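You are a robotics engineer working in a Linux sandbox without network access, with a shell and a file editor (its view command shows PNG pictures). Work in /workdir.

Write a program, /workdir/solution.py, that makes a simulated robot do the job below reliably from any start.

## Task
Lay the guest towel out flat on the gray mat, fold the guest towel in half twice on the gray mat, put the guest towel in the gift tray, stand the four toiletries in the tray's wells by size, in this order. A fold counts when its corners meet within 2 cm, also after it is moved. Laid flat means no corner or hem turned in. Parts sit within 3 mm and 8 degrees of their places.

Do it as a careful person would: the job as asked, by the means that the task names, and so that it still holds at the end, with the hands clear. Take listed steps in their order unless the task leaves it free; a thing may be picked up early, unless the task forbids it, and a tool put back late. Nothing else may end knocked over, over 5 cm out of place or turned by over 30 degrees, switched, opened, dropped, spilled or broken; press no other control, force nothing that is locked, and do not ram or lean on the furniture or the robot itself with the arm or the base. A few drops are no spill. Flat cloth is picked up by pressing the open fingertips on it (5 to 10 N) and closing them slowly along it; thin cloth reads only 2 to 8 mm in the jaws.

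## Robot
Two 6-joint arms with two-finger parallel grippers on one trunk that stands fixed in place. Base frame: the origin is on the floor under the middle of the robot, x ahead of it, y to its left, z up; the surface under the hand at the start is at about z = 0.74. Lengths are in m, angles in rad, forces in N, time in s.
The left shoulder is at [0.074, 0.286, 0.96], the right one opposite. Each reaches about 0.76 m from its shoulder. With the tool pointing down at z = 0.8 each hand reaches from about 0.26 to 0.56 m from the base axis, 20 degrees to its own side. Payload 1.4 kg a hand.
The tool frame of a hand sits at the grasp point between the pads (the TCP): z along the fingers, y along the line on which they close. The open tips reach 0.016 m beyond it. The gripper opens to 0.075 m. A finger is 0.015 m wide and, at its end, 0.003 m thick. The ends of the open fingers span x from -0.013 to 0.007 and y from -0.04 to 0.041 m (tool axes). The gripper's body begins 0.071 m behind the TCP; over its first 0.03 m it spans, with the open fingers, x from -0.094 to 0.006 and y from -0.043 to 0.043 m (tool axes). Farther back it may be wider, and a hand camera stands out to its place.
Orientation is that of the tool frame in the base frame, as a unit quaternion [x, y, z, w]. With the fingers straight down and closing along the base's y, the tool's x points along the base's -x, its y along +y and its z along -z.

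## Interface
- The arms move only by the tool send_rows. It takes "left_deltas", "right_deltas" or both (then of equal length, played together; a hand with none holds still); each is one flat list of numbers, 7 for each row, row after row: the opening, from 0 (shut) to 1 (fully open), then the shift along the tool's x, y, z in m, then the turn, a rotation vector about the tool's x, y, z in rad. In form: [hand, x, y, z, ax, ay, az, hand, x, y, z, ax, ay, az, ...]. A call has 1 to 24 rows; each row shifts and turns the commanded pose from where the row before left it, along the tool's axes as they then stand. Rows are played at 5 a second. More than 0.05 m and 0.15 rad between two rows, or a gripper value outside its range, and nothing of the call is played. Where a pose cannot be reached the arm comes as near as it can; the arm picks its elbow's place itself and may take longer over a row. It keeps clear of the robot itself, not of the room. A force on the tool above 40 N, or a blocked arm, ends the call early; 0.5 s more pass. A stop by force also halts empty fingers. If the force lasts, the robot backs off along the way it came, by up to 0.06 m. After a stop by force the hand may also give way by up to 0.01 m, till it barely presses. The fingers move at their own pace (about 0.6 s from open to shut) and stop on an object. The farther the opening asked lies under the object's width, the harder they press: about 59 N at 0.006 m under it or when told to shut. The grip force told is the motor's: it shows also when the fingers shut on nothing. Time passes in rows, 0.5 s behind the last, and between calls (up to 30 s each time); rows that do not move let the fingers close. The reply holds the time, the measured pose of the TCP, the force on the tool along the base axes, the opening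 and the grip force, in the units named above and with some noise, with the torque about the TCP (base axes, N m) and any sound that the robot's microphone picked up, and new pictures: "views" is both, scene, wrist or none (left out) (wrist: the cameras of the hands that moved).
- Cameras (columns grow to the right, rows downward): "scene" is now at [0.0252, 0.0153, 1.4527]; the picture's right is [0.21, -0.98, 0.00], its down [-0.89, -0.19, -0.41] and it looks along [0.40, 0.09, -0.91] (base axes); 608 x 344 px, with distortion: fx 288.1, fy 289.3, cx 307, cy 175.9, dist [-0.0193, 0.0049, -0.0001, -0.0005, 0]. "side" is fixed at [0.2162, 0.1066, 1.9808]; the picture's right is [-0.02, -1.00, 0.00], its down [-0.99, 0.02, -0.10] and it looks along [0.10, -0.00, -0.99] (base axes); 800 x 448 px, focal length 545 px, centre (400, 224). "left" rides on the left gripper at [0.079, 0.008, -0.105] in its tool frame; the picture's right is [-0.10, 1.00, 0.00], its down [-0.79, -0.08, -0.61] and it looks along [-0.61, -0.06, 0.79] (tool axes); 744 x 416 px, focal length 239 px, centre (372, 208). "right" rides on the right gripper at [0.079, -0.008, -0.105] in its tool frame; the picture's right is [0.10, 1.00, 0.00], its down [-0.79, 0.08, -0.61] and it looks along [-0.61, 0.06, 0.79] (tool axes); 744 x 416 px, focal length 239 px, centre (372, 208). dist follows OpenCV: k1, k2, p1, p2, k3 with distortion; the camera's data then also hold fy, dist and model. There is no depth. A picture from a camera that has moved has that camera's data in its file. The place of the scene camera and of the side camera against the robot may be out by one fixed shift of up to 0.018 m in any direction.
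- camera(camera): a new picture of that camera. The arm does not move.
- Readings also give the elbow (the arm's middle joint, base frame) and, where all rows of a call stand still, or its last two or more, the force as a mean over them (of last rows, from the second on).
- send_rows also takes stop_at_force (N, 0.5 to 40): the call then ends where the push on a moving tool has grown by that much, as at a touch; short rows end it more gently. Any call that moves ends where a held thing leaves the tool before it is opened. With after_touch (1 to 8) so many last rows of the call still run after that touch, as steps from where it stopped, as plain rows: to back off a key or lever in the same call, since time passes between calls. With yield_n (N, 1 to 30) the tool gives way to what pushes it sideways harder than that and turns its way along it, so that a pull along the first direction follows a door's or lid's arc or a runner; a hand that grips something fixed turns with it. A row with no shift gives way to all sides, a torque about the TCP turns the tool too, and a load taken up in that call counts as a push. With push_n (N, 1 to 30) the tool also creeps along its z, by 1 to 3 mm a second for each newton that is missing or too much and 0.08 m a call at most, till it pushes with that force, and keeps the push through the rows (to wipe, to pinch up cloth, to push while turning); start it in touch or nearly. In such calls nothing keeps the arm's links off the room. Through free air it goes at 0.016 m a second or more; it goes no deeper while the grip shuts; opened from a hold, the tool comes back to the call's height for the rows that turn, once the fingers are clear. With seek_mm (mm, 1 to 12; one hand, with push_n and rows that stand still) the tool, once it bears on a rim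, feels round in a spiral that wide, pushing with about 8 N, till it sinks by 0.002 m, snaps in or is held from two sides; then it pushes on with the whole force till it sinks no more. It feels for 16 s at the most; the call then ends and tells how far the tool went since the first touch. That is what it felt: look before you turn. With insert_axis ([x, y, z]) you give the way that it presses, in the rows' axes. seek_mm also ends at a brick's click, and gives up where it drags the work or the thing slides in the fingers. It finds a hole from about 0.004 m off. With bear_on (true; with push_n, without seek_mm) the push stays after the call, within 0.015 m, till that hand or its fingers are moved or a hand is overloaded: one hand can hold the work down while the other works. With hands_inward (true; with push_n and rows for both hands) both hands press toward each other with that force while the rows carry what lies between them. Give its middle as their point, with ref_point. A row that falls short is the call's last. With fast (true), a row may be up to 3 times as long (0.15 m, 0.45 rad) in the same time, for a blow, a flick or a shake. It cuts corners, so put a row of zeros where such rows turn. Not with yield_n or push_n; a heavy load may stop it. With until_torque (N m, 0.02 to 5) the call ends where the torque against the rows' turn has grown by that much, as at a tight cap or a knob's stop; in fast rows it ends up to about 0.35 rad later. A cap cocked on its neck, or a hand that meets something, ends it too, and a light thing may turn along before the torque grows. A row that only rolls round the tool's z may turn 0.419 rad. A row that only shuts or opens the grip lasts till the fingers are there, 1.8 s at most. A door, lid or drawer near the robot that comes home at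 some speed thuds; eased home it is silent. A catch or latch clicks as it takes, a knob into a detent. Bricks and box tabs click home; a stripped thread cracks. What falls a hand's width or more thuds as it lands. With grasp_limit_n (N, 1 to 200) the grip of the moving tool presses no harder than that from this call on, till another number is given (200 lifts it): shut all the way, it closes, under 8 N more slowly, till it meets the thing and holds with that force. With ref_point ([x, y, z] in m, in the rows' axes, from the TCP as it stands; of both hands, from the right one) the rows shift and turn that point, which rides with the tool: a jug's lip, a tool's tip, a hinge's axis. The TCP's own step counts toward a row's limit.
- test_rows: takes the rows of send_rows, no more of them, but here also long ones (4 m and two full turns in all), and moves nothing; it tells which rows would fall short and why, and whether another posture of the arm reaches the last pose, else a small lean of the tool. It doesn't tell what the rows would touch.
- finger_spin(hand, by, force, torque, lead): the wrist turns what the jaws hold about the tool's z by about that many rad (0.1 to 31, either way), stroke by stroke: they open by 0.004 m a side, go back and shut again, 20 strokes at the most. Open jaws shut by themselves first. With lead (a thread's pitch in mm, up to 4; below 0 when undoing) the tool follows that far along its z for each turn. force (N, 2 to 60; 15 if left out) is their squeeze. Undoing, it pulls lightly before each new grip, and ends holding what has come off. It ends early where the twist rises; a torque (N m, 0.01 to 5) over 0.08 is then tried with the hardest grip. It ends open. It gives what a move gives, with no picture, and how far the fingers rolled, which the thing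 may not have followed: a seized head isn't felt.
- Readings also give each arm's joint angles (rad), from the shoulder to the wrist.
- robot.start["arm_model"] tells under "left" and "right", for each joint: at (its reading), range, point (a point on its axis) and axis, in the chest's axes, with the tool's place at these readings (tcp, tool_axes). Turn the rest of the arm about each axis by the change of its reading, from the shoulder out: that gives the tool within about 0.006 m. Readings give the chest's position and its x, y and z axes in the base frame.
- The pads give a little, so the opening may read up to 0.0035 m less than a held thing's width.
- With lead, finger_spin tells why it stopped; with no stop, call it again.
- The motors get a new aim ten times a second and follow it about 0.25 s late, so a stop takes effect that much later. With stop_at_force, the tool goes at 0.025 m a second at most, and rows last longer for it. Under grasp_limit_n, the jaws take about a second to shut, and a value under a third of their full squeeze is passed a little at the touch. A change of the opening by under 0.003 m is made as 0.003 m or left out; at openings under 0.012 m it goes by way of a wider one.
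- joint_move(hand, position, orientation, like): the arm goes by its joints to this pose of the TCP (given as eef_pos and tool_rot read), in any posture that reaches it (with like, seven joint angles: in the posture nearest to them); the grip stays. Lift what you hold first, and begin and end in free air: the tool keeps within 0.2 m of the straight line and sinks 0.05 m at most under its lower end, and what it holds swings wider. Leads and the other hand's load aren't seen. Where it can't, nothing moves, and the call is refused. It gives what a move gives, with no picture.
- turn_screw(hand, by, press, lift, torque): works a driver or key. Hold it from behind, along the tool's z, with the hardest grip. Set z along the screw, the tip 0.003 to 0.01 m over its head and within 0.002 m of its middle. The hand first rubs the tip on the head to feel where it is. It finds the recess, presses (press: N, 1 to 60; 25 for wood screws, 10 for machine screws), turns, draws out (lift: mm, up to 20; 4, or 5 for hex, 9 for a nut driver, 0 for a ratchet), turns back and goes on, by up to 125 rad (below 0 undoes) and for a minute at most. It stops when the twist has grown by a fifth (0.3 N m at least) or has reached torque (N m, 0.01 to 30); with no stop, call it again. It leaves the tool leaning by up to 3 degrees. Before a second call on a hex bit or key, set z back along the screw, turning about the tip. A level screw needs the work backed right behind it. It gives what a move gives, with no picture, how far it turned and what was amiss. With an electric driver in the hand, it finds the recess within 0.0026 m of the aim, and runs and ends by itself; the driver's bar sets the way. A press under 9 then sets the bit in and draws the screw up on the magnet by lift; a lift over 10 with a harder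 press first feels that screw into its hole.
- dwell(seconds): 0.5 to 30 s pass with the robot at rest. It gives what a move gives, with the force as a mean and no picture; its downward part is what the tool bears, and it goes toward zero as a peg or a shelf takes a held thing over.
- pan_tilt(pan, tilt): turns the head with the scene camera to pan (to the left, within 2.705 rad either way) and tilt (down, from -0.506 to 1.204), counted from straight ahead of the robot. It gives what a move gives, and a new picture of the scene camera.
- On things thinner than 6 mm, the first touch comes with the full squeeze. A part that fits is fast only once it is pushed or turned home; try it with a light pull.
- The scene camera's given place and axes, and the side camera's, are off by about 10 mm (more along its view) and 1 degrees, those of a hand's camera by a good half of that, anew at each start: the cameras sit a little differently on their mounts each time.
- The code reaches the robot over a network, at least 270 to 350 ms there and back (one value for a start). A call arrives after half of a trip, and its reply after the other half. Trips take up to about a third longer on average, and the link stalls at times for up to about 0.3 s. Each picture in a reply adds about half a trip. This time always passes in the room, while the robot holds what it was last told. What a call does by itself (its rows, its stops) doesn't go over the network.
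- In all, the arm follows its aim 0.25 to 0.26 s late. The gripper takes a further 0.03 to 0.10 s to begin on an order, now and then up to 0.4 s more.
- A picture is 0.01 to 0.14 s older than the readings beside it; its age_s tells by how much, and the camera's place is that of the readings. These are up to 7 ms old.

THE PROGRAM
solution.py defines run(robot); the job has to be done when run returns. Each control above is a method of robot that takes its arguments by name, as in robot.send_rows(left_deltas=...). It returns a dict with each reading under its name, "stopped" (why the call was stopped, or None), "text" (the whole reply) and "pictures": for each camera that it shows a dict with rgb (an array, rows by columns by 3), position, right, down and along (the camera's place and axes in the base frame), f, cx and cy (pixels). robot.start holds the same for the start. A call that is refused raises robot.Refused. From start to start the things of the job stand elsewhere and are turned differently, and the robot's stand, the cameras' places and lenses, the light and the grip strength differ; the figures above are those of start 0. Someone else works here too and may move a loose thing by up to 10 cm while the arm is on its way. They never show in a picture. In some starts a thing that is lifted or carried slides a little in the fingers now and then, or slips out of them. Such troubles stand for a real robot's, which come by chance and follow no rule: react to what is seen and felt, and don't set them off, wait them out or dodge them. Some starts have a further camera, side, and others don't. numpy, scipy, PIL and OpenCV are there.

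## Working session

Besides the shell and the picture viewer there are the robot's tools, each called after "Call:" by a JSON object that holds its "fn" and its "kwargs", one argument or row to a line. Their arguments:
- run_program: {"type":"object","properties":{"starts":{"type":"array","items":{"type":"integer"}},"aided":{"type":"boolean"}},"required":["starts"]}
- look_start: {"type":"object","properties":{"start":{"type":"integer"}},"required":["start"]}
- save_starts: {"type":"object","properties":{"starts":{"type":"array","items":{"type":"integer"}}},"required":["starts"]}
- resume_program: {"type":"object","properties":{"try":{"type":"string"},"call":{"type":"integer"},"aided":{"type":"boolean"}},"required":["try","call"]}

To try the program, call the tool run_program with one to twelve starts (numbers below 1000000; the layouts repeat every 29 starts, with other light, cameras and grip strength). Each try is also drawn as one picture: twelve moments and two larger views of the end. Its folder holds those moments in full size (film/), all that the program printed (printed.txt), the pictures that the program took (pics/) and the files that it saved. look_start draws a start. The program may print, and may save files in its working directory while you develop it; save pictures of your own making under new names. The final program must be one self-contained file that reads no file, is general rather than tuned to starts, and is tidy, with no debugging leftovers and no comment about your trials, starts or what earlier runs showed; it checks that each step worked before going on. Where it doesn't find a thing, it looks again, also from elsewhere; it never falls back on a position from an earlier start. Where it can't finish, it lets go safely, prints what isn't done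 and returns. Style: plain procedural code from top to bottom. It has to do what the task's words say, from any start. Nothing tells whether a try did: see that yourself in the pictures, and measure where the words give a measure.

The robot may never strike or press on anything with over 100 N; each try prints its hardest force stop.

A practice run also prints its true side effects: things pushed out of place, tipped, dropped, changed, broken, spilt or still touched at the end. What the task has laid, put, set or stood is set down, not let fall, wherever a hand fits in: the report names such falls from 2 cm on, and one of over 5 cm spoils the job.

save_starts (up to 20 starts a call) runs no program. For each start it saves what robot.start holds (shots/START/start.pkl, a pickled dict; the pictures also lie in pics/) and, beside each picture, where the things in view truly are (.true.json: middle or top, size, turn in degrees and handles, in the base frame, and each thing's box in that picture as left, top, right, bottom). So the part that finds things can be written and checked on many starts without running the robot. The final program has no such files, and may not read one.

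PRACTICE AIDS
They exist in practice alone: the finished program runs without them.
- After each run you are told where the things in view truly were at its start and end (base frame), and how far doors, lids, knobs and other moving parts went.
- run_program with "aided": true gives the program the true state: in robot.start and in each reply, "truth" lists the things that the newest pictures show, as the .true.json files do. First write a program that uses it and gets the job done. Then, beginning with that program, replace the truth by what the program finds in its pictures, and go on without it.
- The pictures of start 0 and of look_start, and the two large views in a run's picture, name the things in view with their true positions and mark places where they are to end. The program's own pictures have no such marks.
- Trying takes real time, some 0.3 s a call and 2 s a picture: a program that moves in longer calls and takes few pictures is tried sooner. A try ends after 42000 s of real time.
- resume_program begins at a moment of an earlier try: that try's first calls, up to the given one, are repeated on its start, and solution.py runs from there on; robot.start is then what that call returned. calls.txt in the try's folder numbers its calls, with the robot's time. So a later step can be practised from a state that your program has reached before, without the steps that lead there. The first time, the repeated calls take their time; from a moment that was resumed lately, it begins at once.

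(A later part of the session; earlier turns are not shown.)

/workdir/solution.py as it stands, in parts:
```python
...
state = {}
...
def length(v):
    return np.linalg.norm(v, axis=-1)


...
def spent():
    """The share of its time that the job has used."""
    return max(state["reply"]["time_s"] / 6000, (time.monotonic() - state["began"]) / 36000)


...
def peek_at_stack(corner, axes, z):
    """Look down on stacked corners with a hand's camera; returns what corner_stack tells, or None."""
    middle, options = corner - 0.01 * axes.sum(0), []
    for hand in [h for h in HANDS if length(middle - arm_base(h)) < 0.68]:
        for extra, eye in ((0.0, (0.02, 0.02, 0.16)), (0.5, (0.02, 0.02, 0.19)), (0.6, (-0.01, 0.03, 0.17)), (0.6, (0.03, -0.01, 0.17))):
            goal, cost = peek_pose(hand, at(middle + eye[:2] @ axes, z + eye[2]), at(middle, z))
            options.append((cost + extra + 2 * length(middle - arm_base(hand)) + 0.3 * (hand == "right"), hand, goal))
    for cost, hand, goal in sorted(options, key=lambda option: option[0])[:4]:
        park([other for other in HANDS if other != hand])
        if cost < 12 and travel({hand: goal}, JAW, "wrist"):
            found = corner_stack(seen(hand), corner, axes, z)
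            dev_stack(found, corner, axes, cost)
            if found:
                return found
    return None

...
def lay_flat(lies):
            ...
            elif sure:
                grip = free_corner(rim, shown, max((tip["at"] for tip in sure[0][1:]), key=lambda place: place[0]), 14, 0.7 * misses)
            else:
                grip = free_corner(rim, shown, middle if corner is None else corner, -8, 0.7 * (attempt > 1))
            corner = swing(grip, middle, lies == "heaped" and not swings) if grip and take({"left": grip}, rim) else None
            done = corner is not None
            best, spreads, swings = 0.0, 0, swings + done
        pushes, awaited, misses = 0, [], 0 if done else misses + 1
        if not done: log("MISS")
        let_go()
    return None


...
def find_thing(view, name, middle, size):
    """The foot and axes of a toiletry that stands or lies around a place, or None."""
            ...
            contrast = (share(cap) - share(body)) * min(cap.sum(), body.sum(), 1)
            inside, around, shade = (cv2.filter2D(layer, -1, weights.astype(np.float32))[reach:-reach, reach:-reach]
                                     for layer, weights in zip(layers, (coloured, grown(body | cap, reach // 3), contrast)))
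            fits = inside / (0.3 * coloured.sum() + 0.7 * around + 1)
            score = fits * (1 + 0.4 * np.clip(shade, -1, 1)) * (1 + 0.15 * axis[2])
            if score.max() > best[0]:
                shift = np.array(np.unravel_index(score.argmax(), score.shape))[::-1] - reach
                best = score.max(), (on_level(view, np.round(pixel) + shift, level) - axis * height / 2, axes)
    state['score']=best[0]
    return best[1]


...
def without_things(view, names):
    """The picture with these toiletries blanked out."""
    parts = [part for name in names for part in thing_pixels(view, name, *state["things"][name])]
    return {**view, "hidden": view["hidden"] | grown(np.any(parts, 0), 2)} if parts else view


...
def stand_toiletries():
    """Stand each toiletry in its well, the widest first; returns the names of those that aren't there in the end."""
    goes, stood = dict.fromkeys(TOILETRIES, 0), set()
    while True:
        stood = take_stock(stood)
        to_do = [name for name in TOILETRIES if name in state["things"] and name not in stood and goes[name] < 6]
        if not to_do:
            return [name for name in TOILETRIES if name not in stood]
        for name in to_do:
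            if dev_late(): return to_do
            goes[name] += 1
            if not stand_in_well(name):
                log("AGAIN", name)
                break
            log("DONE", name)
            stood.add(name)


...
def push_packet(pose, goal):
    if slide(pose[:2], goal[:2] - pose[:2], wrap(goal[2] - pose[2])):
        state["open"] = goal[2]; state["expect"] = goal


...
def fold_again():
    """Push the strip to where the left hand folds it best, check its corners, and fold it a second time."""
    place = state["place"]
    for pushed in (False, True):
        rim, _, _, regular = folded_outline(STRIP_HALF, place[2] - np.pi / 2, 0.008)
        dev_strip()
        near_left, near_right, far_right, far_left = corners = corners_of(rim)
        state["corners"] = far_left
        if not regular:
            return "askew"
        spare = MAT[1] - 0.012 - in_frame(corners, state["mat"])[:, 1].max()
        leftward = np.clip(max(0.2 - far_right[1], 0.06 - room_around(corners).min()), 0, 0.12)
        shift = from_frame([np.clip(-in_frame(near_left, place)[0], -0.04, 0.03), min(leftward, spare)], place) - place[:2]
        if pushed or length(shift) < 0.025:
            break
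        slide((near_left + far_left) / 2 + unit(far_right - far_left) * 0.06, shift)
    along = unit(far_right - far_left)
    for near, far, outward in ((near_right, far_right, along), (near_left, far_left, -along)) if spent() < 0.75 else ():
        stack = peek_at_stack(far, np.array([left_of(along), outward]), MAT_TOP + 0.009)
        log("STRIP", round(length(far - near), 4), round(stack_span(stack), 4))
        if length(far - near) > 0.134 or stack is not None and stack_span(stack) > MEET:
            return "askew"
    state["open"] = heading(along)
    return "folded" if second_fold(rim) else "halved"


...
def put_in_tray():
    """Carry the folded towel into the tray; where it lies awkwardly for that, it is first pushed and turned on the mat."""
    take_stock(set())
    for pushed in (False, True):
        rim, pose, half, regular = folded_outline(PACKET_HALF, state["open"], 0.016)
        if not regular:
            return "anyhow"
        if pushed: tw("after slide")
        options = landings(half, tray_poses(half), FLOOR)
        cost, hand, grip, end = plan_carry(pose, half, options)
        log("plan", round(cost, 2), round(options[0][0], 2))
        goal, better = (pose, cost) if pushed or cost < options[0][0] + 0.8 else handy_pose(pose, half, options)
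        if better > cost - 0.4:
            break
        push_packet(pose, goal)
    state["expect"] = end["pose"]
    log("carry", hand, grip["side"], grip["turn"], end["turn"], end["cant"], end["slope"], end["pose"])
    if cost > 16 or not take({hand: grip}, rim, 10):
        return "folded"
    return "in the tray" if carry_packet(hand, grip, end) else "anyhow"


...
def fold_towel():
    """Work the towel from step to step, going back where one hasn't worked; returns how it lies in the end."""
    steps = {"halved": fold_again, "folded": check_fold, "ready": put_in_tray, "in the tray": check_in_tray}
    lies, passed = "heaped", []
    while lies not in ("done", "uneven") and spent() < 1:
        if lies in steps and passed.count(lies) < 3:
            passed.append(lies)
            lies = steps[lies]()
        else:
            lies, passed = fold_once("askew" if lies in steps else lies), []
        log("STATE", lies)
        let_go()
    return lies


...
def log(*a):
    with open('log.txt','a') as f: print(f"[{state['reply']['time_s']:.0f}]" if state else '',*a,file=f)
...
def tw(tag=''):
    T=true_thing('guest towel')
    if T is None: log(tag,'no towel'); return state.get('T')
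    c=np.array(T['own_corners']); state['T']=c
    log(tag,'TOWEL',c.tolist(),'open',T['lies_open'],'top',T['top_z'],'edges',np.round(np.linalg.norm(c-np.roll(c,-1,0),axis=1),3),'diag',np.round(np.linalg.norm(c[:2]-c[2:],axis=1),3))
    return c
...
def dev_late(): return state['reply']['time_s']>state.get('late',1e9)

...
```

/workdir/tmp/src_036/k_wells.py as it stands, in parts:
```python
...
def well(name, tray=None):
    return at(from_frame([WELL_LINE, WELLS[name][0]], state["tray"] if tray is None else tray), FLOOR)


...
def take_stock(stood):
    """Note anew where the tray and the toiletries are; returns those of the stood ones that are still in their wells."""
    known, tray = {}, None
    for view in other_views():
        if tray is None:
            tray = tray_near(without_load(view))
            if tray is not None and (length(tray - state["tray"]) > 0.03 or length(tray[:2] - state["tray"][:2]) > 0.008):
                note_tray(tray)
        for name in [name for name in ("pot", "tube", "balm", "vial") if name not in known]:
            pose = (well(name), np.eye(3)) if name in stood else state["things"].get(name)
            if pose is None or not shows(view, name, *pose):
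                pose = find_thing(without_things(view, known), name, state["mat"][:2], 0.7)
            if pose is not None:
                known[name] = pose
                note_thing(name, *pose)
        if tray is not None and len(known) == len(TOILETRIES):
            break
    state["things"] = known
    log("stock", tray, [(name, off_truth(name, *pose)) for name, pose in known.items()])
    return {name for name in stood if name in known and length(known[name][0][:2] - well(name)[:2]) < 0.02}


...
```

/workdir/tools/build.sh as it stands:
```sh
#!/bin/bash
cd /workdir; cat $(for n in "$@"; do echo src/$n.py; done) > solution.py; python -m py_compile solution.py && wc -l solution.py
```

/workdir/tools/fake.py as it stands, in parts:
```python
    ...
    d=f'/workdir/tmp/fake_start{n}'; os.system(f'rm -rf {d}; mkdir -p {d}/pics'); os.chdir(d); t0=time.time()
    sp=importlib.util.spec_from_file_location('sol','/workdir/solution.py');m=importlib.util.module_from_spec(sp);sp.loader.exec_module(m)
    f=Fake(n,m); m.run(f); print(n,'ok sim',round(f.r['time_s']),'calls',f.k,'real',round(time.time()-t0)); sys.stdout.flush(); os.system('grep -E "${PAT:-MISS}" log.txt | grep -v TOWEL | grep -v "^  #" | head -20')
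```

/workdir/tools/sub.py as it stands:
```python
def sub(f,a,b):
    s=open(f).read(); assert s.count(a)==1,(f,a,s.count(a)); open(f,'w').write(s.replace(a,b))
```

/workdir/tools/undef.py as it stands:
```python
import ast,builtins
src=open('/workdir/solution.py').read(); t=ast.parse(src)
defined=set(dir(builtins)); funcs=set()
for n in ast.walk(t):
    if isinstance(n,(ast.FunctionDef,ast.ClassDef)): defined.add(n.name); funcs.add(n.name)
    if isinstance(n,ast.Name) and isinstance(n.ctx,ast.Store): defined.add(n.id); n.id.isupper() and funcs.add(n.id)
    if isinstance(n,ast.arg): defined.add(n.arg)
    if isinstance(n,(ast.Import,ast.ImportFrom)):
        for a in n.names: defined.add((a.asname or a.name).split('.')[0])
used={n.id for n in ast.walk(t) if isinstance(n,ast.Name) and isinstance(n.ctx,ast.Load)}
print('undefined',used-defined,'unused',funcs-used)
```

```bash
cd /workdir; cat > tools/strip.py <<'E'
import ast,re,sys
parts='a_base b_move c_see d_survey e_tray f_hand g_towel h_cloth i_fold j_things k_wells l_main'.split()
s=''.join(open(f'/workdir/src/{p}.py').read() for p in parts)
def rep(a,b,n=1):
    global s
    assert s.count(a)==n,(a,s.count(a)); s=s.replace(a,b)
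rep('        if not done: log("MISS")\n','')
rep('        if pushed: tw("after slide")\n','')
rep('            if dev_late(): return to_do\n','')
rep("    state['score']=best[0]\n",'')
rep('; state["expect"] = goal','')
rep('    state["expect"] = end["pose"]\n','',2)
rep('        log("STATE", lies)\n','        print(f"At {state[\'reply\'][\'time_s\']:.0f} s the towel is: {lies}")\n')
s=re.sub(r', (views=)?DEV_(VIEWS|SCENE|BOTH)','',s)
L=s.split('\n'); drop=set()
for n in ast.walk(ast.parse(s)):
    if isinstance(n,ast.Expr) and isinstance(n.value,ast.Call) and isinstance(n.value.func,ast.Name) and n.value.func.id in('log','tw','dev_strip','dev_stack'):
        assert L[n.lineno-1].strip().startswith(n.value.func.id+'(') and n.end_col_offset==len(L[n.end_lineno-1]),L[n.lineno-1]
        drop|=set(range(n.lineno-1,n.end_lineno))
s='\n'.join(l for k,l in enumerate(L) if k not in drop)
if len(sys.argv)>1: rep('/ 6000, (time.monotonic() - state["began"]) / 36000',f'/ {sys.argv[1]}, (time.monotonic() - state["began"]) / {sys.argv[2]}')
s=re.sub(r'\n+(# -{20})',r'\n\n\n\1',s)
t=ast.parse(s)
open('/workdir/solution.py','w').write(s)
for f in ast.walk(t):
    if isinstance(f,ast.FunctionDef):
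        st={n.id for n in ast.walk(f) if isinstance(n,ast.Name) and isinstance(n.ctx,ast.Store)}|{a.arg for a in f.args.args}
        ld={n.id for n in ast.walk(f) if isinstance(n,ast.Name) and isinstance(n.ctx,ast.Load)}
        if st-ld-{'_'}: print('unused in',f.name,st-ld-{'_'})
keys=set(re.findall(r'state\["(\w+)"\]',s))
for k in keys:
    if s.count(f'"{k}"')+s.count(f'{k}=')<2: print('lone key',k)
print(len(s.split('\n')),'lines; longest',max(map(len,s.split('\n'))))
E
tools/build.sh a_base b_move c_see d_survey e_tray f_hand g_towel h_cloth i_fold j_things k_wells l_main dev x22; python tools/undef.py; (PAT='STATE|ERROR|plan|call|handy' timeout 200 python tools/fake.py 3165 3171 2>&1 | cut -c1-200 | head -50); python tools/strip.py; python tools/undef.py; grep -nE 'DEV|dev_|truth|log\(|tw\(' solution.py
```

```text
2767 solution.py
undefined {'trouble'} unused {'__getattr__', 'note', 'next_job', 'rec', 'startno', '__init__', 'restore'}
Not done: the pot isn't in its well, the tube isn't in its well, the vial isn't in its well, the balm isn't in its well
3165 ok sim 249 calls 96 real 8
[122] STATE halved
[180] STATE folded
[186] STATE ready
[189] plan 12.09 0.18
[189] handy (np.float64(1.2998134185988672), array([ 0.395 ,  0.2404, -3.1426]))
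[206] plan 1.1 0.21
[239] STATE in the tray
[246] STATE done
Not done: the towel isn't folded and in the tray, and the toiletries aren't in their wells
3171 ok sim 1910 calls 617 real 33
[125] STATE halved
[132] STATE askew
[1833] STATE anyhow
[1910] STATE anyhow
2607 lines; longest 161
undefined {'trouble'} unused set()
377:    level = np.log(cv2.GaussianBlur(view["rgb"].astype(np.float32), (0, 0), 0.7) + 6)
```

```bash
cd /workdir; grep -vE '^  #' runs/036_start4839/log.txt | sed -n '/STATE done/,$p' | grep -E 'in well|AGAIN|DONE|stock|close|sunk|STATE' | cut -c1-200 | head -40; echo; grep -vE '^  #' runs/036_start4713/log.txt | grep -E 'uneven|STATE|MISS|FLAT' | cut -c1-130 | head -70; grep -n "def unevenness" -A32 src/g_towel.py
```

```text
[659] STATE done
[663] stock [0.4542 0.0304 3.5705] [('pot', 'off [-1.9 -2.3 -1. ] tilt 0/0'), ('tube', 'off [-2.9  0.2  0. ] tilt 0/0'), ('balm', 'off [-1.4 -2.7  1.1] tilt 90/90'), ('vial', 'off [-0.3 -1.6  0.5] til
[667] close pot 1.32 2 0.93 off [-2.9  2.2  2. ] tilt 0/0
[671] close pot 1.23 2 0.91 off [-4.6  2.8  2.7] tilt 0/0
[695] sunk [-0.0012  0.0004 -0.003 ] [-3.2, -1.2, 10.0] TRUE [-1.4  0.6] z 0.755 tilt 3
[698] in well pot [ 0.0023  0.0003 -0.0028] 0.7786568766240177 TRUE [-0.4  0.6] z 0.755 tilt 0
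[698] DONE pot
[706] close tube 0.95 2 0.8 off [-1.1 -2.1  5. ] tilt 1/0
[710] close tube 0.93 2 0.8 off [-0.9 -2.9  3.9] tilt 1/0
[740] sunk [0.0003 0.0018 0.0002] [-2.3, 0.3, 7.6] TRUE [0.2 0.9] z 0.755 tilt 1
[743] in well tube [-0.0005  0.0016  0.0031] 0.6154074973837955 TRUE [1.2 0.9] z 0.755 tilt 0
[743] DONE tube
[751] close vial 1.11 2 0.74 off [-7.  -3.1  5. ] tilt 87/90
[755] close vial 1.17 2 0.71 off [-7.1 -2.1  5.7] tilt 85/90
[787] sunk [0.0012 0.0066 0.0059] [-5.8, -6.2, 17.3] TRUE [ -39.3 -120.5] z 0.75 tilt 5
[791] close vial 1.47 2 0.79 off [-4.  -1.7  4.5] tilt 0/0
[791] AGAIN vial
[796] stock [0.4541 0.0307 3.5732] [('pot', 'off [ 0.5 -1.5  0.5] tilt 0/0'), ('balm', 'off [-1.4 -8.7  1.1] tilt 90/90'), ('vial', 'off [-4.  -1.7  4.5] tilt 0/0'), ('tube', 'off [-406.8  -15.5  -24.
[809] AGAIN tube
[814] stock [0.4542 0.0307 3.5725] [('pot', 'off [ 0.5 -1.5  0.5] tilt 0/0'), ('balm', 'off [-1.4 -8.7  1.1] tilt 90/90'), ('vial', 'off [-4.  -1.7  4.5] tilt 0/0'), ('tube', 'off [-78.4 927.9 -24.2] 
[827] AGAIN tube
[845] stock [0.4542 0.0308 3.5728] [('pot', 'off [ 0.5 -1.5  0.5] tilt 0/0'), ('balm', 'off [-1.4 -8.7  1.1] tilt 90/90'), ('vial', 'off [-4.  -1.7  4.5] tilt 0/0'), ('tube', 'off [ -8.2 -24.3  14. ] 
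[849] close tube 0.7 1 0.61 off [-2.4 -0.7  7.1] tilt 0/0
[852] close tube 0.76 2 0.58 off [-1.  -0.7  4.5] tilt 1/0
[852] in well tube [-0.0006  0.0019  0.003 ] 0.5711511962750822 TRUE [1.2 0.9] z 0.755 tilt 0
[852] DONE tube
[861] close vial 1.51 2 0.83 off [-3.6 -3.6  2.2] tilt 0/0
[865] close vial 1.52 2 0.81 off [-3.8 -3.4  2.5] tilt 0/0
[886] sunk [-0.001  -0.0004 -0.0033] [-0.7, -1.2, 10.4] TRUE [-0.3 -0.5] z 0.755 tilt 1
[889] in well vial [-0.0013  0.0007  0.0008] 0.5574734612166077 TRUE [-0.3  0.5] z 0.755 tilt 0
[889] DONE vial
[894] close balm 0.99 2 0.95 off [-5.  -1.2  0.5] tilt 91/90
[900] close balm 1.01 2 0.99 off [-5.8 -3.5  2.7] tilt 92/90
[903] close balm 1.0 2 0.96 off [-5.6 -3.   6.4] tilt 93/90
[934] sunk [-0.0053  0.0085  0.0064] [-1.2, -5.4, 14.2] TRUE [ -57. -225.] z 0.75 tilt 1
[938] close balm 0.93 2 1.02 off [-4.2  4.9  6.4] tilt 1/0
[938] AGAIN balm
[942] stock [0.4543 0.0308 3.5726] [('pot', 'off [-3.5 -0.8  0.5] tilt 0/0'), ('balm', 'off [-4.2  4.9  6.4] tilt 1/0'), ('vial', 'off [-3.1 -0.5  1.5] tilt 0/0'), ('tube', 'off [-416.4  -14.7  -24.2]
[954] AGAIN tube
[959] stock [0.4517 0.0389 3.571 ] [('pot', 'off [-3.5 -0.8  0.5] tilt 0/0'), ('tube', 'off [-408.9  -29.4  -24.2] tilt 90/0'), ('balm', 'off [-4.2  4.9  6.4] tilt 1/0'), ('vial', 'off [-3.1 -0.5  1.5

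[14] uneven [13.0113 11.0924  1.18    3.8611  0.    ] 0.31766452251361726 heaped 0 0 0.136
[51] uneven [8.4806 8.464  0.6736 1.3828 0.    ] 0.6511421738413453 heaped 0 0 0.086
[79] MISS
[94] uneven [16.7599 13.978   0.9148  1.6056  0.    ] 0.2578550222662121 heaped 0 1 0.138
[134] uneven [13.8928  5.5312  1.0885  4.9002  0.    ] 0.468435592940786 heaped 0 1 0.072
[194] uneven [14.5839  4.7342  0.7335  2.9516  0.    ] 0.574818571664201 heaped 1 1 0.083
[248] uneven [0.7029 0.3801 0.8646 0.5207 0.    ] 0.9612815437902064 heaped 2 1 0.029
[302] uneven [0.4826 0.2857 0.6512 0.4153 0.    ] 0.975094837539171 heaped 3 1 0.01
[302] FLAT
[352] STATE halved
[379] STATE askew
[382] uneven [8.7408 2.607  1.0979 0.5585 0.    ] 0.4948045522018893 askew 0 0 0.044
[426] uneven [14.1285  6.1781  1.8439  2.4462  0.    ] 0.36656770575623177 askew 0 0 0.057
[483] uneven [10.1003  6.6638  1.3125  0.9484  0.    ] 0.32067458353950135 askew 1 1 0.098
[499] uneven [9.6256 5.7931 2.4351 1.5032 0.    ] 0.35221837374238035 askew 1 0 0.1
[554] uneven [8.2011 3.9183 0.3684 1.4198 0.    ] 0.666192478970809 askew 2 1 0.084
[568] uneven [8.4996 3.6256 0.5368 1.0259 0.    ] 0.6833044697344521 askew 2 0 0.086
[621] uneven [0.5214 0.2389 0.7479 0.6625 0.    ] 0.9605805706745915 askew 3 1 0.027
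[675] uneven [0.87   1.1766 0.3444 0.8633 0.    ] 0.955488207158185 askew 4 1 0.01
[729] uneven [0.7286 1.0452 0.4957 0.868  0.    ] 0.9568901533894223 askew 5 2 0.009
[785] uneven [0.8539 0.3673 0.5238 0.7316 0.    ] 0.9693221177634922 askew 6 3 0.041
[840] uneven [0.7286 0.3426 0.8038 0.3338 0.    ] 0.9800841167738881 askew 7 4 0.009
[840] FLAT
[889] STATE halved
[955] STATE folded
[984] STATE ready
[1028] STATE anyhow
[1041] uneven [17.6949 14.8815  0.8861  1.4964  0.    ] 0.23313541151245856 anyhow 0 0 0.124
[1108] MISS
[1111] uneven [18.2773 14.3963  1.2211  1.3979  0.    ] 0.24688685469239108 anyhow 0 0 0.121
[1185] MISS
[1188] uneven [18.8975 14.2856  1.0813  1.4687  0.    ] 0.24851558634339685 anyhow 0 0 0.128
[1218] MISS
[1224] uneven [7.4919 4.7066 2.1453 1.8933 0.    ] 0.47853785254825926 anyhow 0 0 0.048
[1258] uneven [16.4036 11.1657  1.2053  2.3877  0.    ] 0.3538471053933696 anyhow 0 0 0.1
[1300] uneven [15.8385  5.0062  1.6133  3.3661  0.    ] 0.45849826818406003 anyhow 0 0 0.067
[1315] uneven [16.2889  4.5652  1.4238  3.1712  0.    ] 0.4520864258617893 anyhow 0 0 0.089
[1359] uneven [15.882   1.2932  2.6559  4.4859  0.    ] 0.39005030512947203 anyhow 0 0 0.053
[1436] uneven [15.3195  0.9447  2.4825  8.3293  0.    ] 0.38972043542801 anyhow 1 1 0.073
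[1450] uneven [15.4895  1.3284  2.2252  7.372   0.    ] 0.3867928418274912 anyhow 1 0 0.072
[1509] uneven [0.7123 0.7441 0.5065 0.7299 0.    ] 0.9791563582384887 anyhow 2 1 0.046
[1567] uneven [0.6163 0.3254 0.5063 0.4567 0.    ] 0.9688479300676212 anyhow 3 1 0.024
[1624] uneven [0.5637 0.3577 0.6025 0.4308 0.    ] 0.9824756721095036 anyhow 4 2 0.021
[1624] FLAT
[1673] STATE halved
[1740] STATE folded
[1748] STATE ready
[1792] STATE in the tray
[1816] STATE done
114:def unevenness(rim, shown, size):
115-    """How far the rim is from a rectangle of this size (ahead, sideways); 1 is the limit."""
116-    corners = corners_of(rim)
117-    after = np.roll(corners, -1, 0)
118-    sides = length(after - corners) - np.tile(size[::-1] - 0.007, 2)
119-    diagonals = length(corners[:2] - corners[2:]) - length(size - 0.007)
120-    cut = cKDTree(rim).query(corners)[0]
121-    bows = [bow(rim, a, b) for a, b in zip(corners, after)]
122-    return np.array([np.abs(sides).max() / 0.015, np.abs(diagonals).max() / 0.018, cut.max() / 0.0088, max(bows) / 0.016, 2.0 * (~shown).any()])
123-
124-
125-def corner_near(view, guess, ahead, outward, z):
126-    """Where a hand camera sees the corner that points ahead and outward, near a guess; None if it doesn't."""
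127-    rim, shown = outline(view, guess, 0.09, 0.0015, z)
128-    if rim is None or not shown.any():
129-        return None
130-    a, b = ((rim[shown] - guess) @ np.column_stack([ahead, outward])).T
131-    tip = np.argmax(a + 0.6 * b)
132-    hem = a[(np.abs(b - b[tip] + 0.025) < 0.017) & (np.abs(a - a[tip]) < 0.012)]
133-    side = b[(np.abs(a - a[tip] + 0.017) < 0.01) & (np.abs(b - b[tip]) < 0.01)]
134-    return guess + ahead * np.median(hem) + outward * np.median(side) if min(len(hem), len(side)) > 3 else None
135-
136-
137-def edge_near(view, guess, ahead, outward, z):
138-    """Like corner_near, for a corner that is hidden: by the hem that runs up to it."""
139-    rim, shown = outline(view, guess - outward * 0.04, 0.09, 0.0015, z)
140-    a, b = ((rim[shown] - guess) @ np.column_stack([ahead, outward])).T if rim is not None else np.zeros((2, 0))
141-    on = (np.abs(a) < 0.035) & (np.abs(b + 0.047) < 0.035)
142-    if on.sum() < 12:
143-        return None
144-    a, b = a[on], b[on]
145-    slope = ((a - a.mean()) * (b - b.mean())).sum() / (((b - b.mean()) ** 2).sum() + 0.002)
146-    return guess + ahead * np.median(a - slope * b)
```

```bash
cd /workdir; for d in runs/036_start*; do echo -n "${d: -4}: "; grep -E 'STATE' $d/log.txt | sed -E 's/\[([0-9]+)\] STATE (.*)/\1 \2/' | tr '\n' ';' | cut -c1-330; echo; done; grep -hE '\] (STRIP|FOLD|TRAY) ' runs/036_start*/log.txt | awk '{print $2,$3,($2=="STRIP"?$4:"")}' | sort | awk '{a[$1]=a[$1]" "$2($3?"/"$3:"")} END{for(k in a)print k,a[k]}' | cut -c1-1200
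```

```text
4524: 278 halved;305 askew;463 halved;529 folded;536 ready;582 in the tray;605 done;

4554: 218 halved;245 askew;643 halved;702 folded;709 ready;754 in the tray;778 done;

4585: 361 halved;431 folded;438 ready;484 in the tray;509 done;

4615: 206 halved;214 askew;412 halved;478 folded;485 ready;530 folded;533 halved;533 askew;710 halved;774 folded;781 ready;825 folded;832 askew;1090 halved;1151 folded;1158 ready;1201 folded;1227 askew;1466 halved;1529 folded;1536 ready;1602 in the tray;1664 askew;1934 anyhow;

4650: 223 halved;288 folded;319 ready;360 folded;366 ready;388 folded;395 ready;417 folded;660 halved;723 folded;752 askew;1415 halved;1463 folded;1470 ready;1513 folded;1516 halved;1516 askew;1903 anyhow;

4682: 206 halved;269 folded;276 askew;816 halved;883 folded;891 ready;935 in the tray;944 done;

4713: 352 halved;379 askew;889 halved;955 folded;984 ready;1028 anyhow;1673 halved;1740 folded;1748 ready;1792 in the tray;1816 done;

4743: 164 halved;229 folded;236 ready;278 folded;302 halved;322 askew;1599 anyhow;1901 anyhow;

4776: 247 halved;309 folded;338 askew;

4809: 185 halved;248 folded;255 ready;301 in the tray;309 done;

4839: 227 halved;293 folded;318 halved;318 askew;513 halved;580 folded;587 ready;652 in the tray;659 done;

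4871: 212 halved;233 askew;428 halved;490 folded;516 askew;970 unhandy;1028 halved;1091 folded;1098 ready;1140 folded;1143 halved;1143 askew;1348 halved;1411 folded;1418 ready;1461 folded;1463 halved;1463 askew;1809 halved;1870 folded;1895 ready;1939 folded;

TRAY  0.0031 0.0039 0.0049 0.0061 0.0064 0.01 0.0109 0.0265
STRIP  0.1171/0.0096 0.1176/0.0119 0.1192/0.0053 0.1219/0.0081 0.1224/0.0023 0.1227/0.0057 0.1228/0.0169 0.123/0.0025 0.123/0.0075 0.1237/0.0077 0.1237/0.0118 0.1239/0.009 0.1239/0.0128 0.124/0.0201 0.1243/0.0039 0.1244/0.0111 0.1247/inf 0.1248/0.0063 0.1248/0.0089 0.1251/0.0143 0.1252/0.0112 0.1253/0.0121 0.1257/0.0139 0.1257/0.0154 0.1258/0.011 0.1258/0.0116 0.1259/0.0046 0.126/0.0035 0.126/0.0106 0.1261/0.0083 0.1261/0.0123 0.1261/0.0148 0.1265/0.0216 0.1271/0.0029 0.1271/0.0033 0.1271/0.0099 0.1271/0.0117 0.1272/0.013 0.1278/0.0054 0.1278/0.0072 0.1279/0.0076 0.1281/0.0043 0.1284/0.0068 0.1286/0.0148 0.1287/0.0043 0.1288/0.005 0.1291/0.003 0.1292/0.0239 0.1297/0.0104 0.1298/0.0062 0.1299/0.0088 0.1306/0.0112 0.1315/0.0082 0.1408/0.0547
FOLD  0.0029 0.007 0.0074 0.0078 0.0101 0.0104 0.011 0.0121 0.0137 0.0142 0.0147 0.0148 0.015 0.0159 0.0159 0.0171 0.0173 0.0175 0.0188 0.0188 0.019 0.0203 0.0207 0.021 0.021 0.0219 0.0222 0.0231 0.0238 0.0248 0.0255 0.0326 0.0446 inf
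```

```bash
cd /workdir; cat > tmp/fix2.py <<'E'
import sys; sys.path.insert(0,'tools')
from sub import sub
k='src/k_wells.py'
sub(k,'''                pose = find_thing(without_things(view, known), name, state["mat"][:2], 0.7)
''','''                pose = None if name in stood else find_thing(without_things(view, known), name, state["mat"][:2], 0.7)
''')
sub(k,'''    return {name for name in stood if name in known and length(known[name][0][:2] - well(name)[:2]) < 0.02}
''','''    return stood if stood <= set(known) else take_stock(stood & set(known))
''')
sub(k,'''    """Note anew where the tray and the toiletries are; returns those of the stood ones that are still in their wells."""
''','''    """Note anew where the tray and the toiletries are; returns those of the stood ones that are still in their wells.

    A stood one is sought elsewhere only when no picture shows it there."""
''')
E
python tmp/fix2.py; python tools/strip.py 2600 8200; python tools/undef.py; python -c "import solution"; grep -n "def spent" -A3 solution.py; grep -n "^def take_stock" -A24 solution.py; sed -n '/^def fold_towel/,$p' solution.py; rm -rf tmp/src_037; cp -r src tmp/src_037; cp solution.py tmp/sol_037.py; df -h /workdir | tail -1
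```

```text
2609 lines; longest 161
undefined {'trouble'} unused set()
172:def spent():
173-    """The share of its time that the job has used."""
174-    return max(state["reply"]["time_s"] / 2600, (time.monotonic() - state["began"]) / 8200)
175-
2153:def take_stock(stood):
2154-    """Note anew where the tray and the toiletries are; returns those of the stood ones that are still in their wells.
2155-
2156-    A stood one is sought elsewhere only when no picture shows it there."""
2157-    known, tray = {}, None
2158-    for view in other_views():
2159-        if tray is None:
2160-            tray = tray_near(without_load(view))
2161-            if tray is not None and (length(tray - state["tray"]) > 0.03 or length(tray[:2] - state["tray"][:2]) > 0.008):
2162-                note_tray(tray)
2163-        for name in [name for name in ("pot", "tube", "balm", "vial") if name not in known]:
2164-            pose = (well(name), np.eye(3)) if name in stood else state["things"].get(name)
2165-            if pose is None or not shows(view, name, *pose):
2166-                pose = None if name in stood else find_thing(without_things(view, known), name, state["mat"][:2], 0.7)
2167-            if pose is not None:
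2168-                known[name] = pose
2169-                note_thing(name, *pose)
2170-        if tray is not None and len(known) == len(TOILETRIES):
2171-            break
2172-    state["things"] = known
2173-    return stood if stood <= set(known) else take_stock(stood & set(known))
2174-
2175-
2176-def tray_near(view):
2177-    """The tray's pose in a picture: near where it was last seen, else anywhere; None if it doesn't show."""
def fold_towel():
    """Work the towel from step to step, going back where one hasn't worked; returns how it lies in the end."""
    steps = {"halved": fold_again, "folded": check_fold, "ready": put_in_tray, "in the tray": check_in_tray}
    lies, passed = "heaped", []
    while lies not in ("done", "uneven") and spent() < 1:
        if lies in steps and passed.count(lies) < 3:
            passed.append(lies)
            lies = steps[lies]()
        else:
            lies, passed = fold_once("askew" if lies in steps else lies), []
        print(f"At {state['reply']['time_s']:.0f} s the towel is: {lies}")
        let_go()
    return lies


def do_job():
    """Do the steps in their order; returns what isn't done."""
    if not look_around():
        return "the mat or the tray wasn't found, so nothing is done"
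    state["berth"] = 0.015
    lies = fold_towel()
    if lies not in ("done", "uneven"):
        return "the towel isn't folded and in the tray, and the toiletries aren't in their wells"
    state["berth"], state["solids"]["towel"] = 0.0, None
    note_tray(state["tray"])
    undone = [f"the {name} isn't in its well" for name in stand_toiletries()]
    return ", ".join(["the folded towel's corners don't meet"] * (lies == "uneven") + undone)


def run(robot):
    begin(robot)
    try:
        undone = do_job()
    except (robot.Refused, LookupError) as trouble:
        undone = f"the job was given up ({trouble})"
    let_go()
    park(HANDS)
    print("Not done: " + undone if undone else "Done.")
/dev/vda        252G  7.5G   74G  10% /
```

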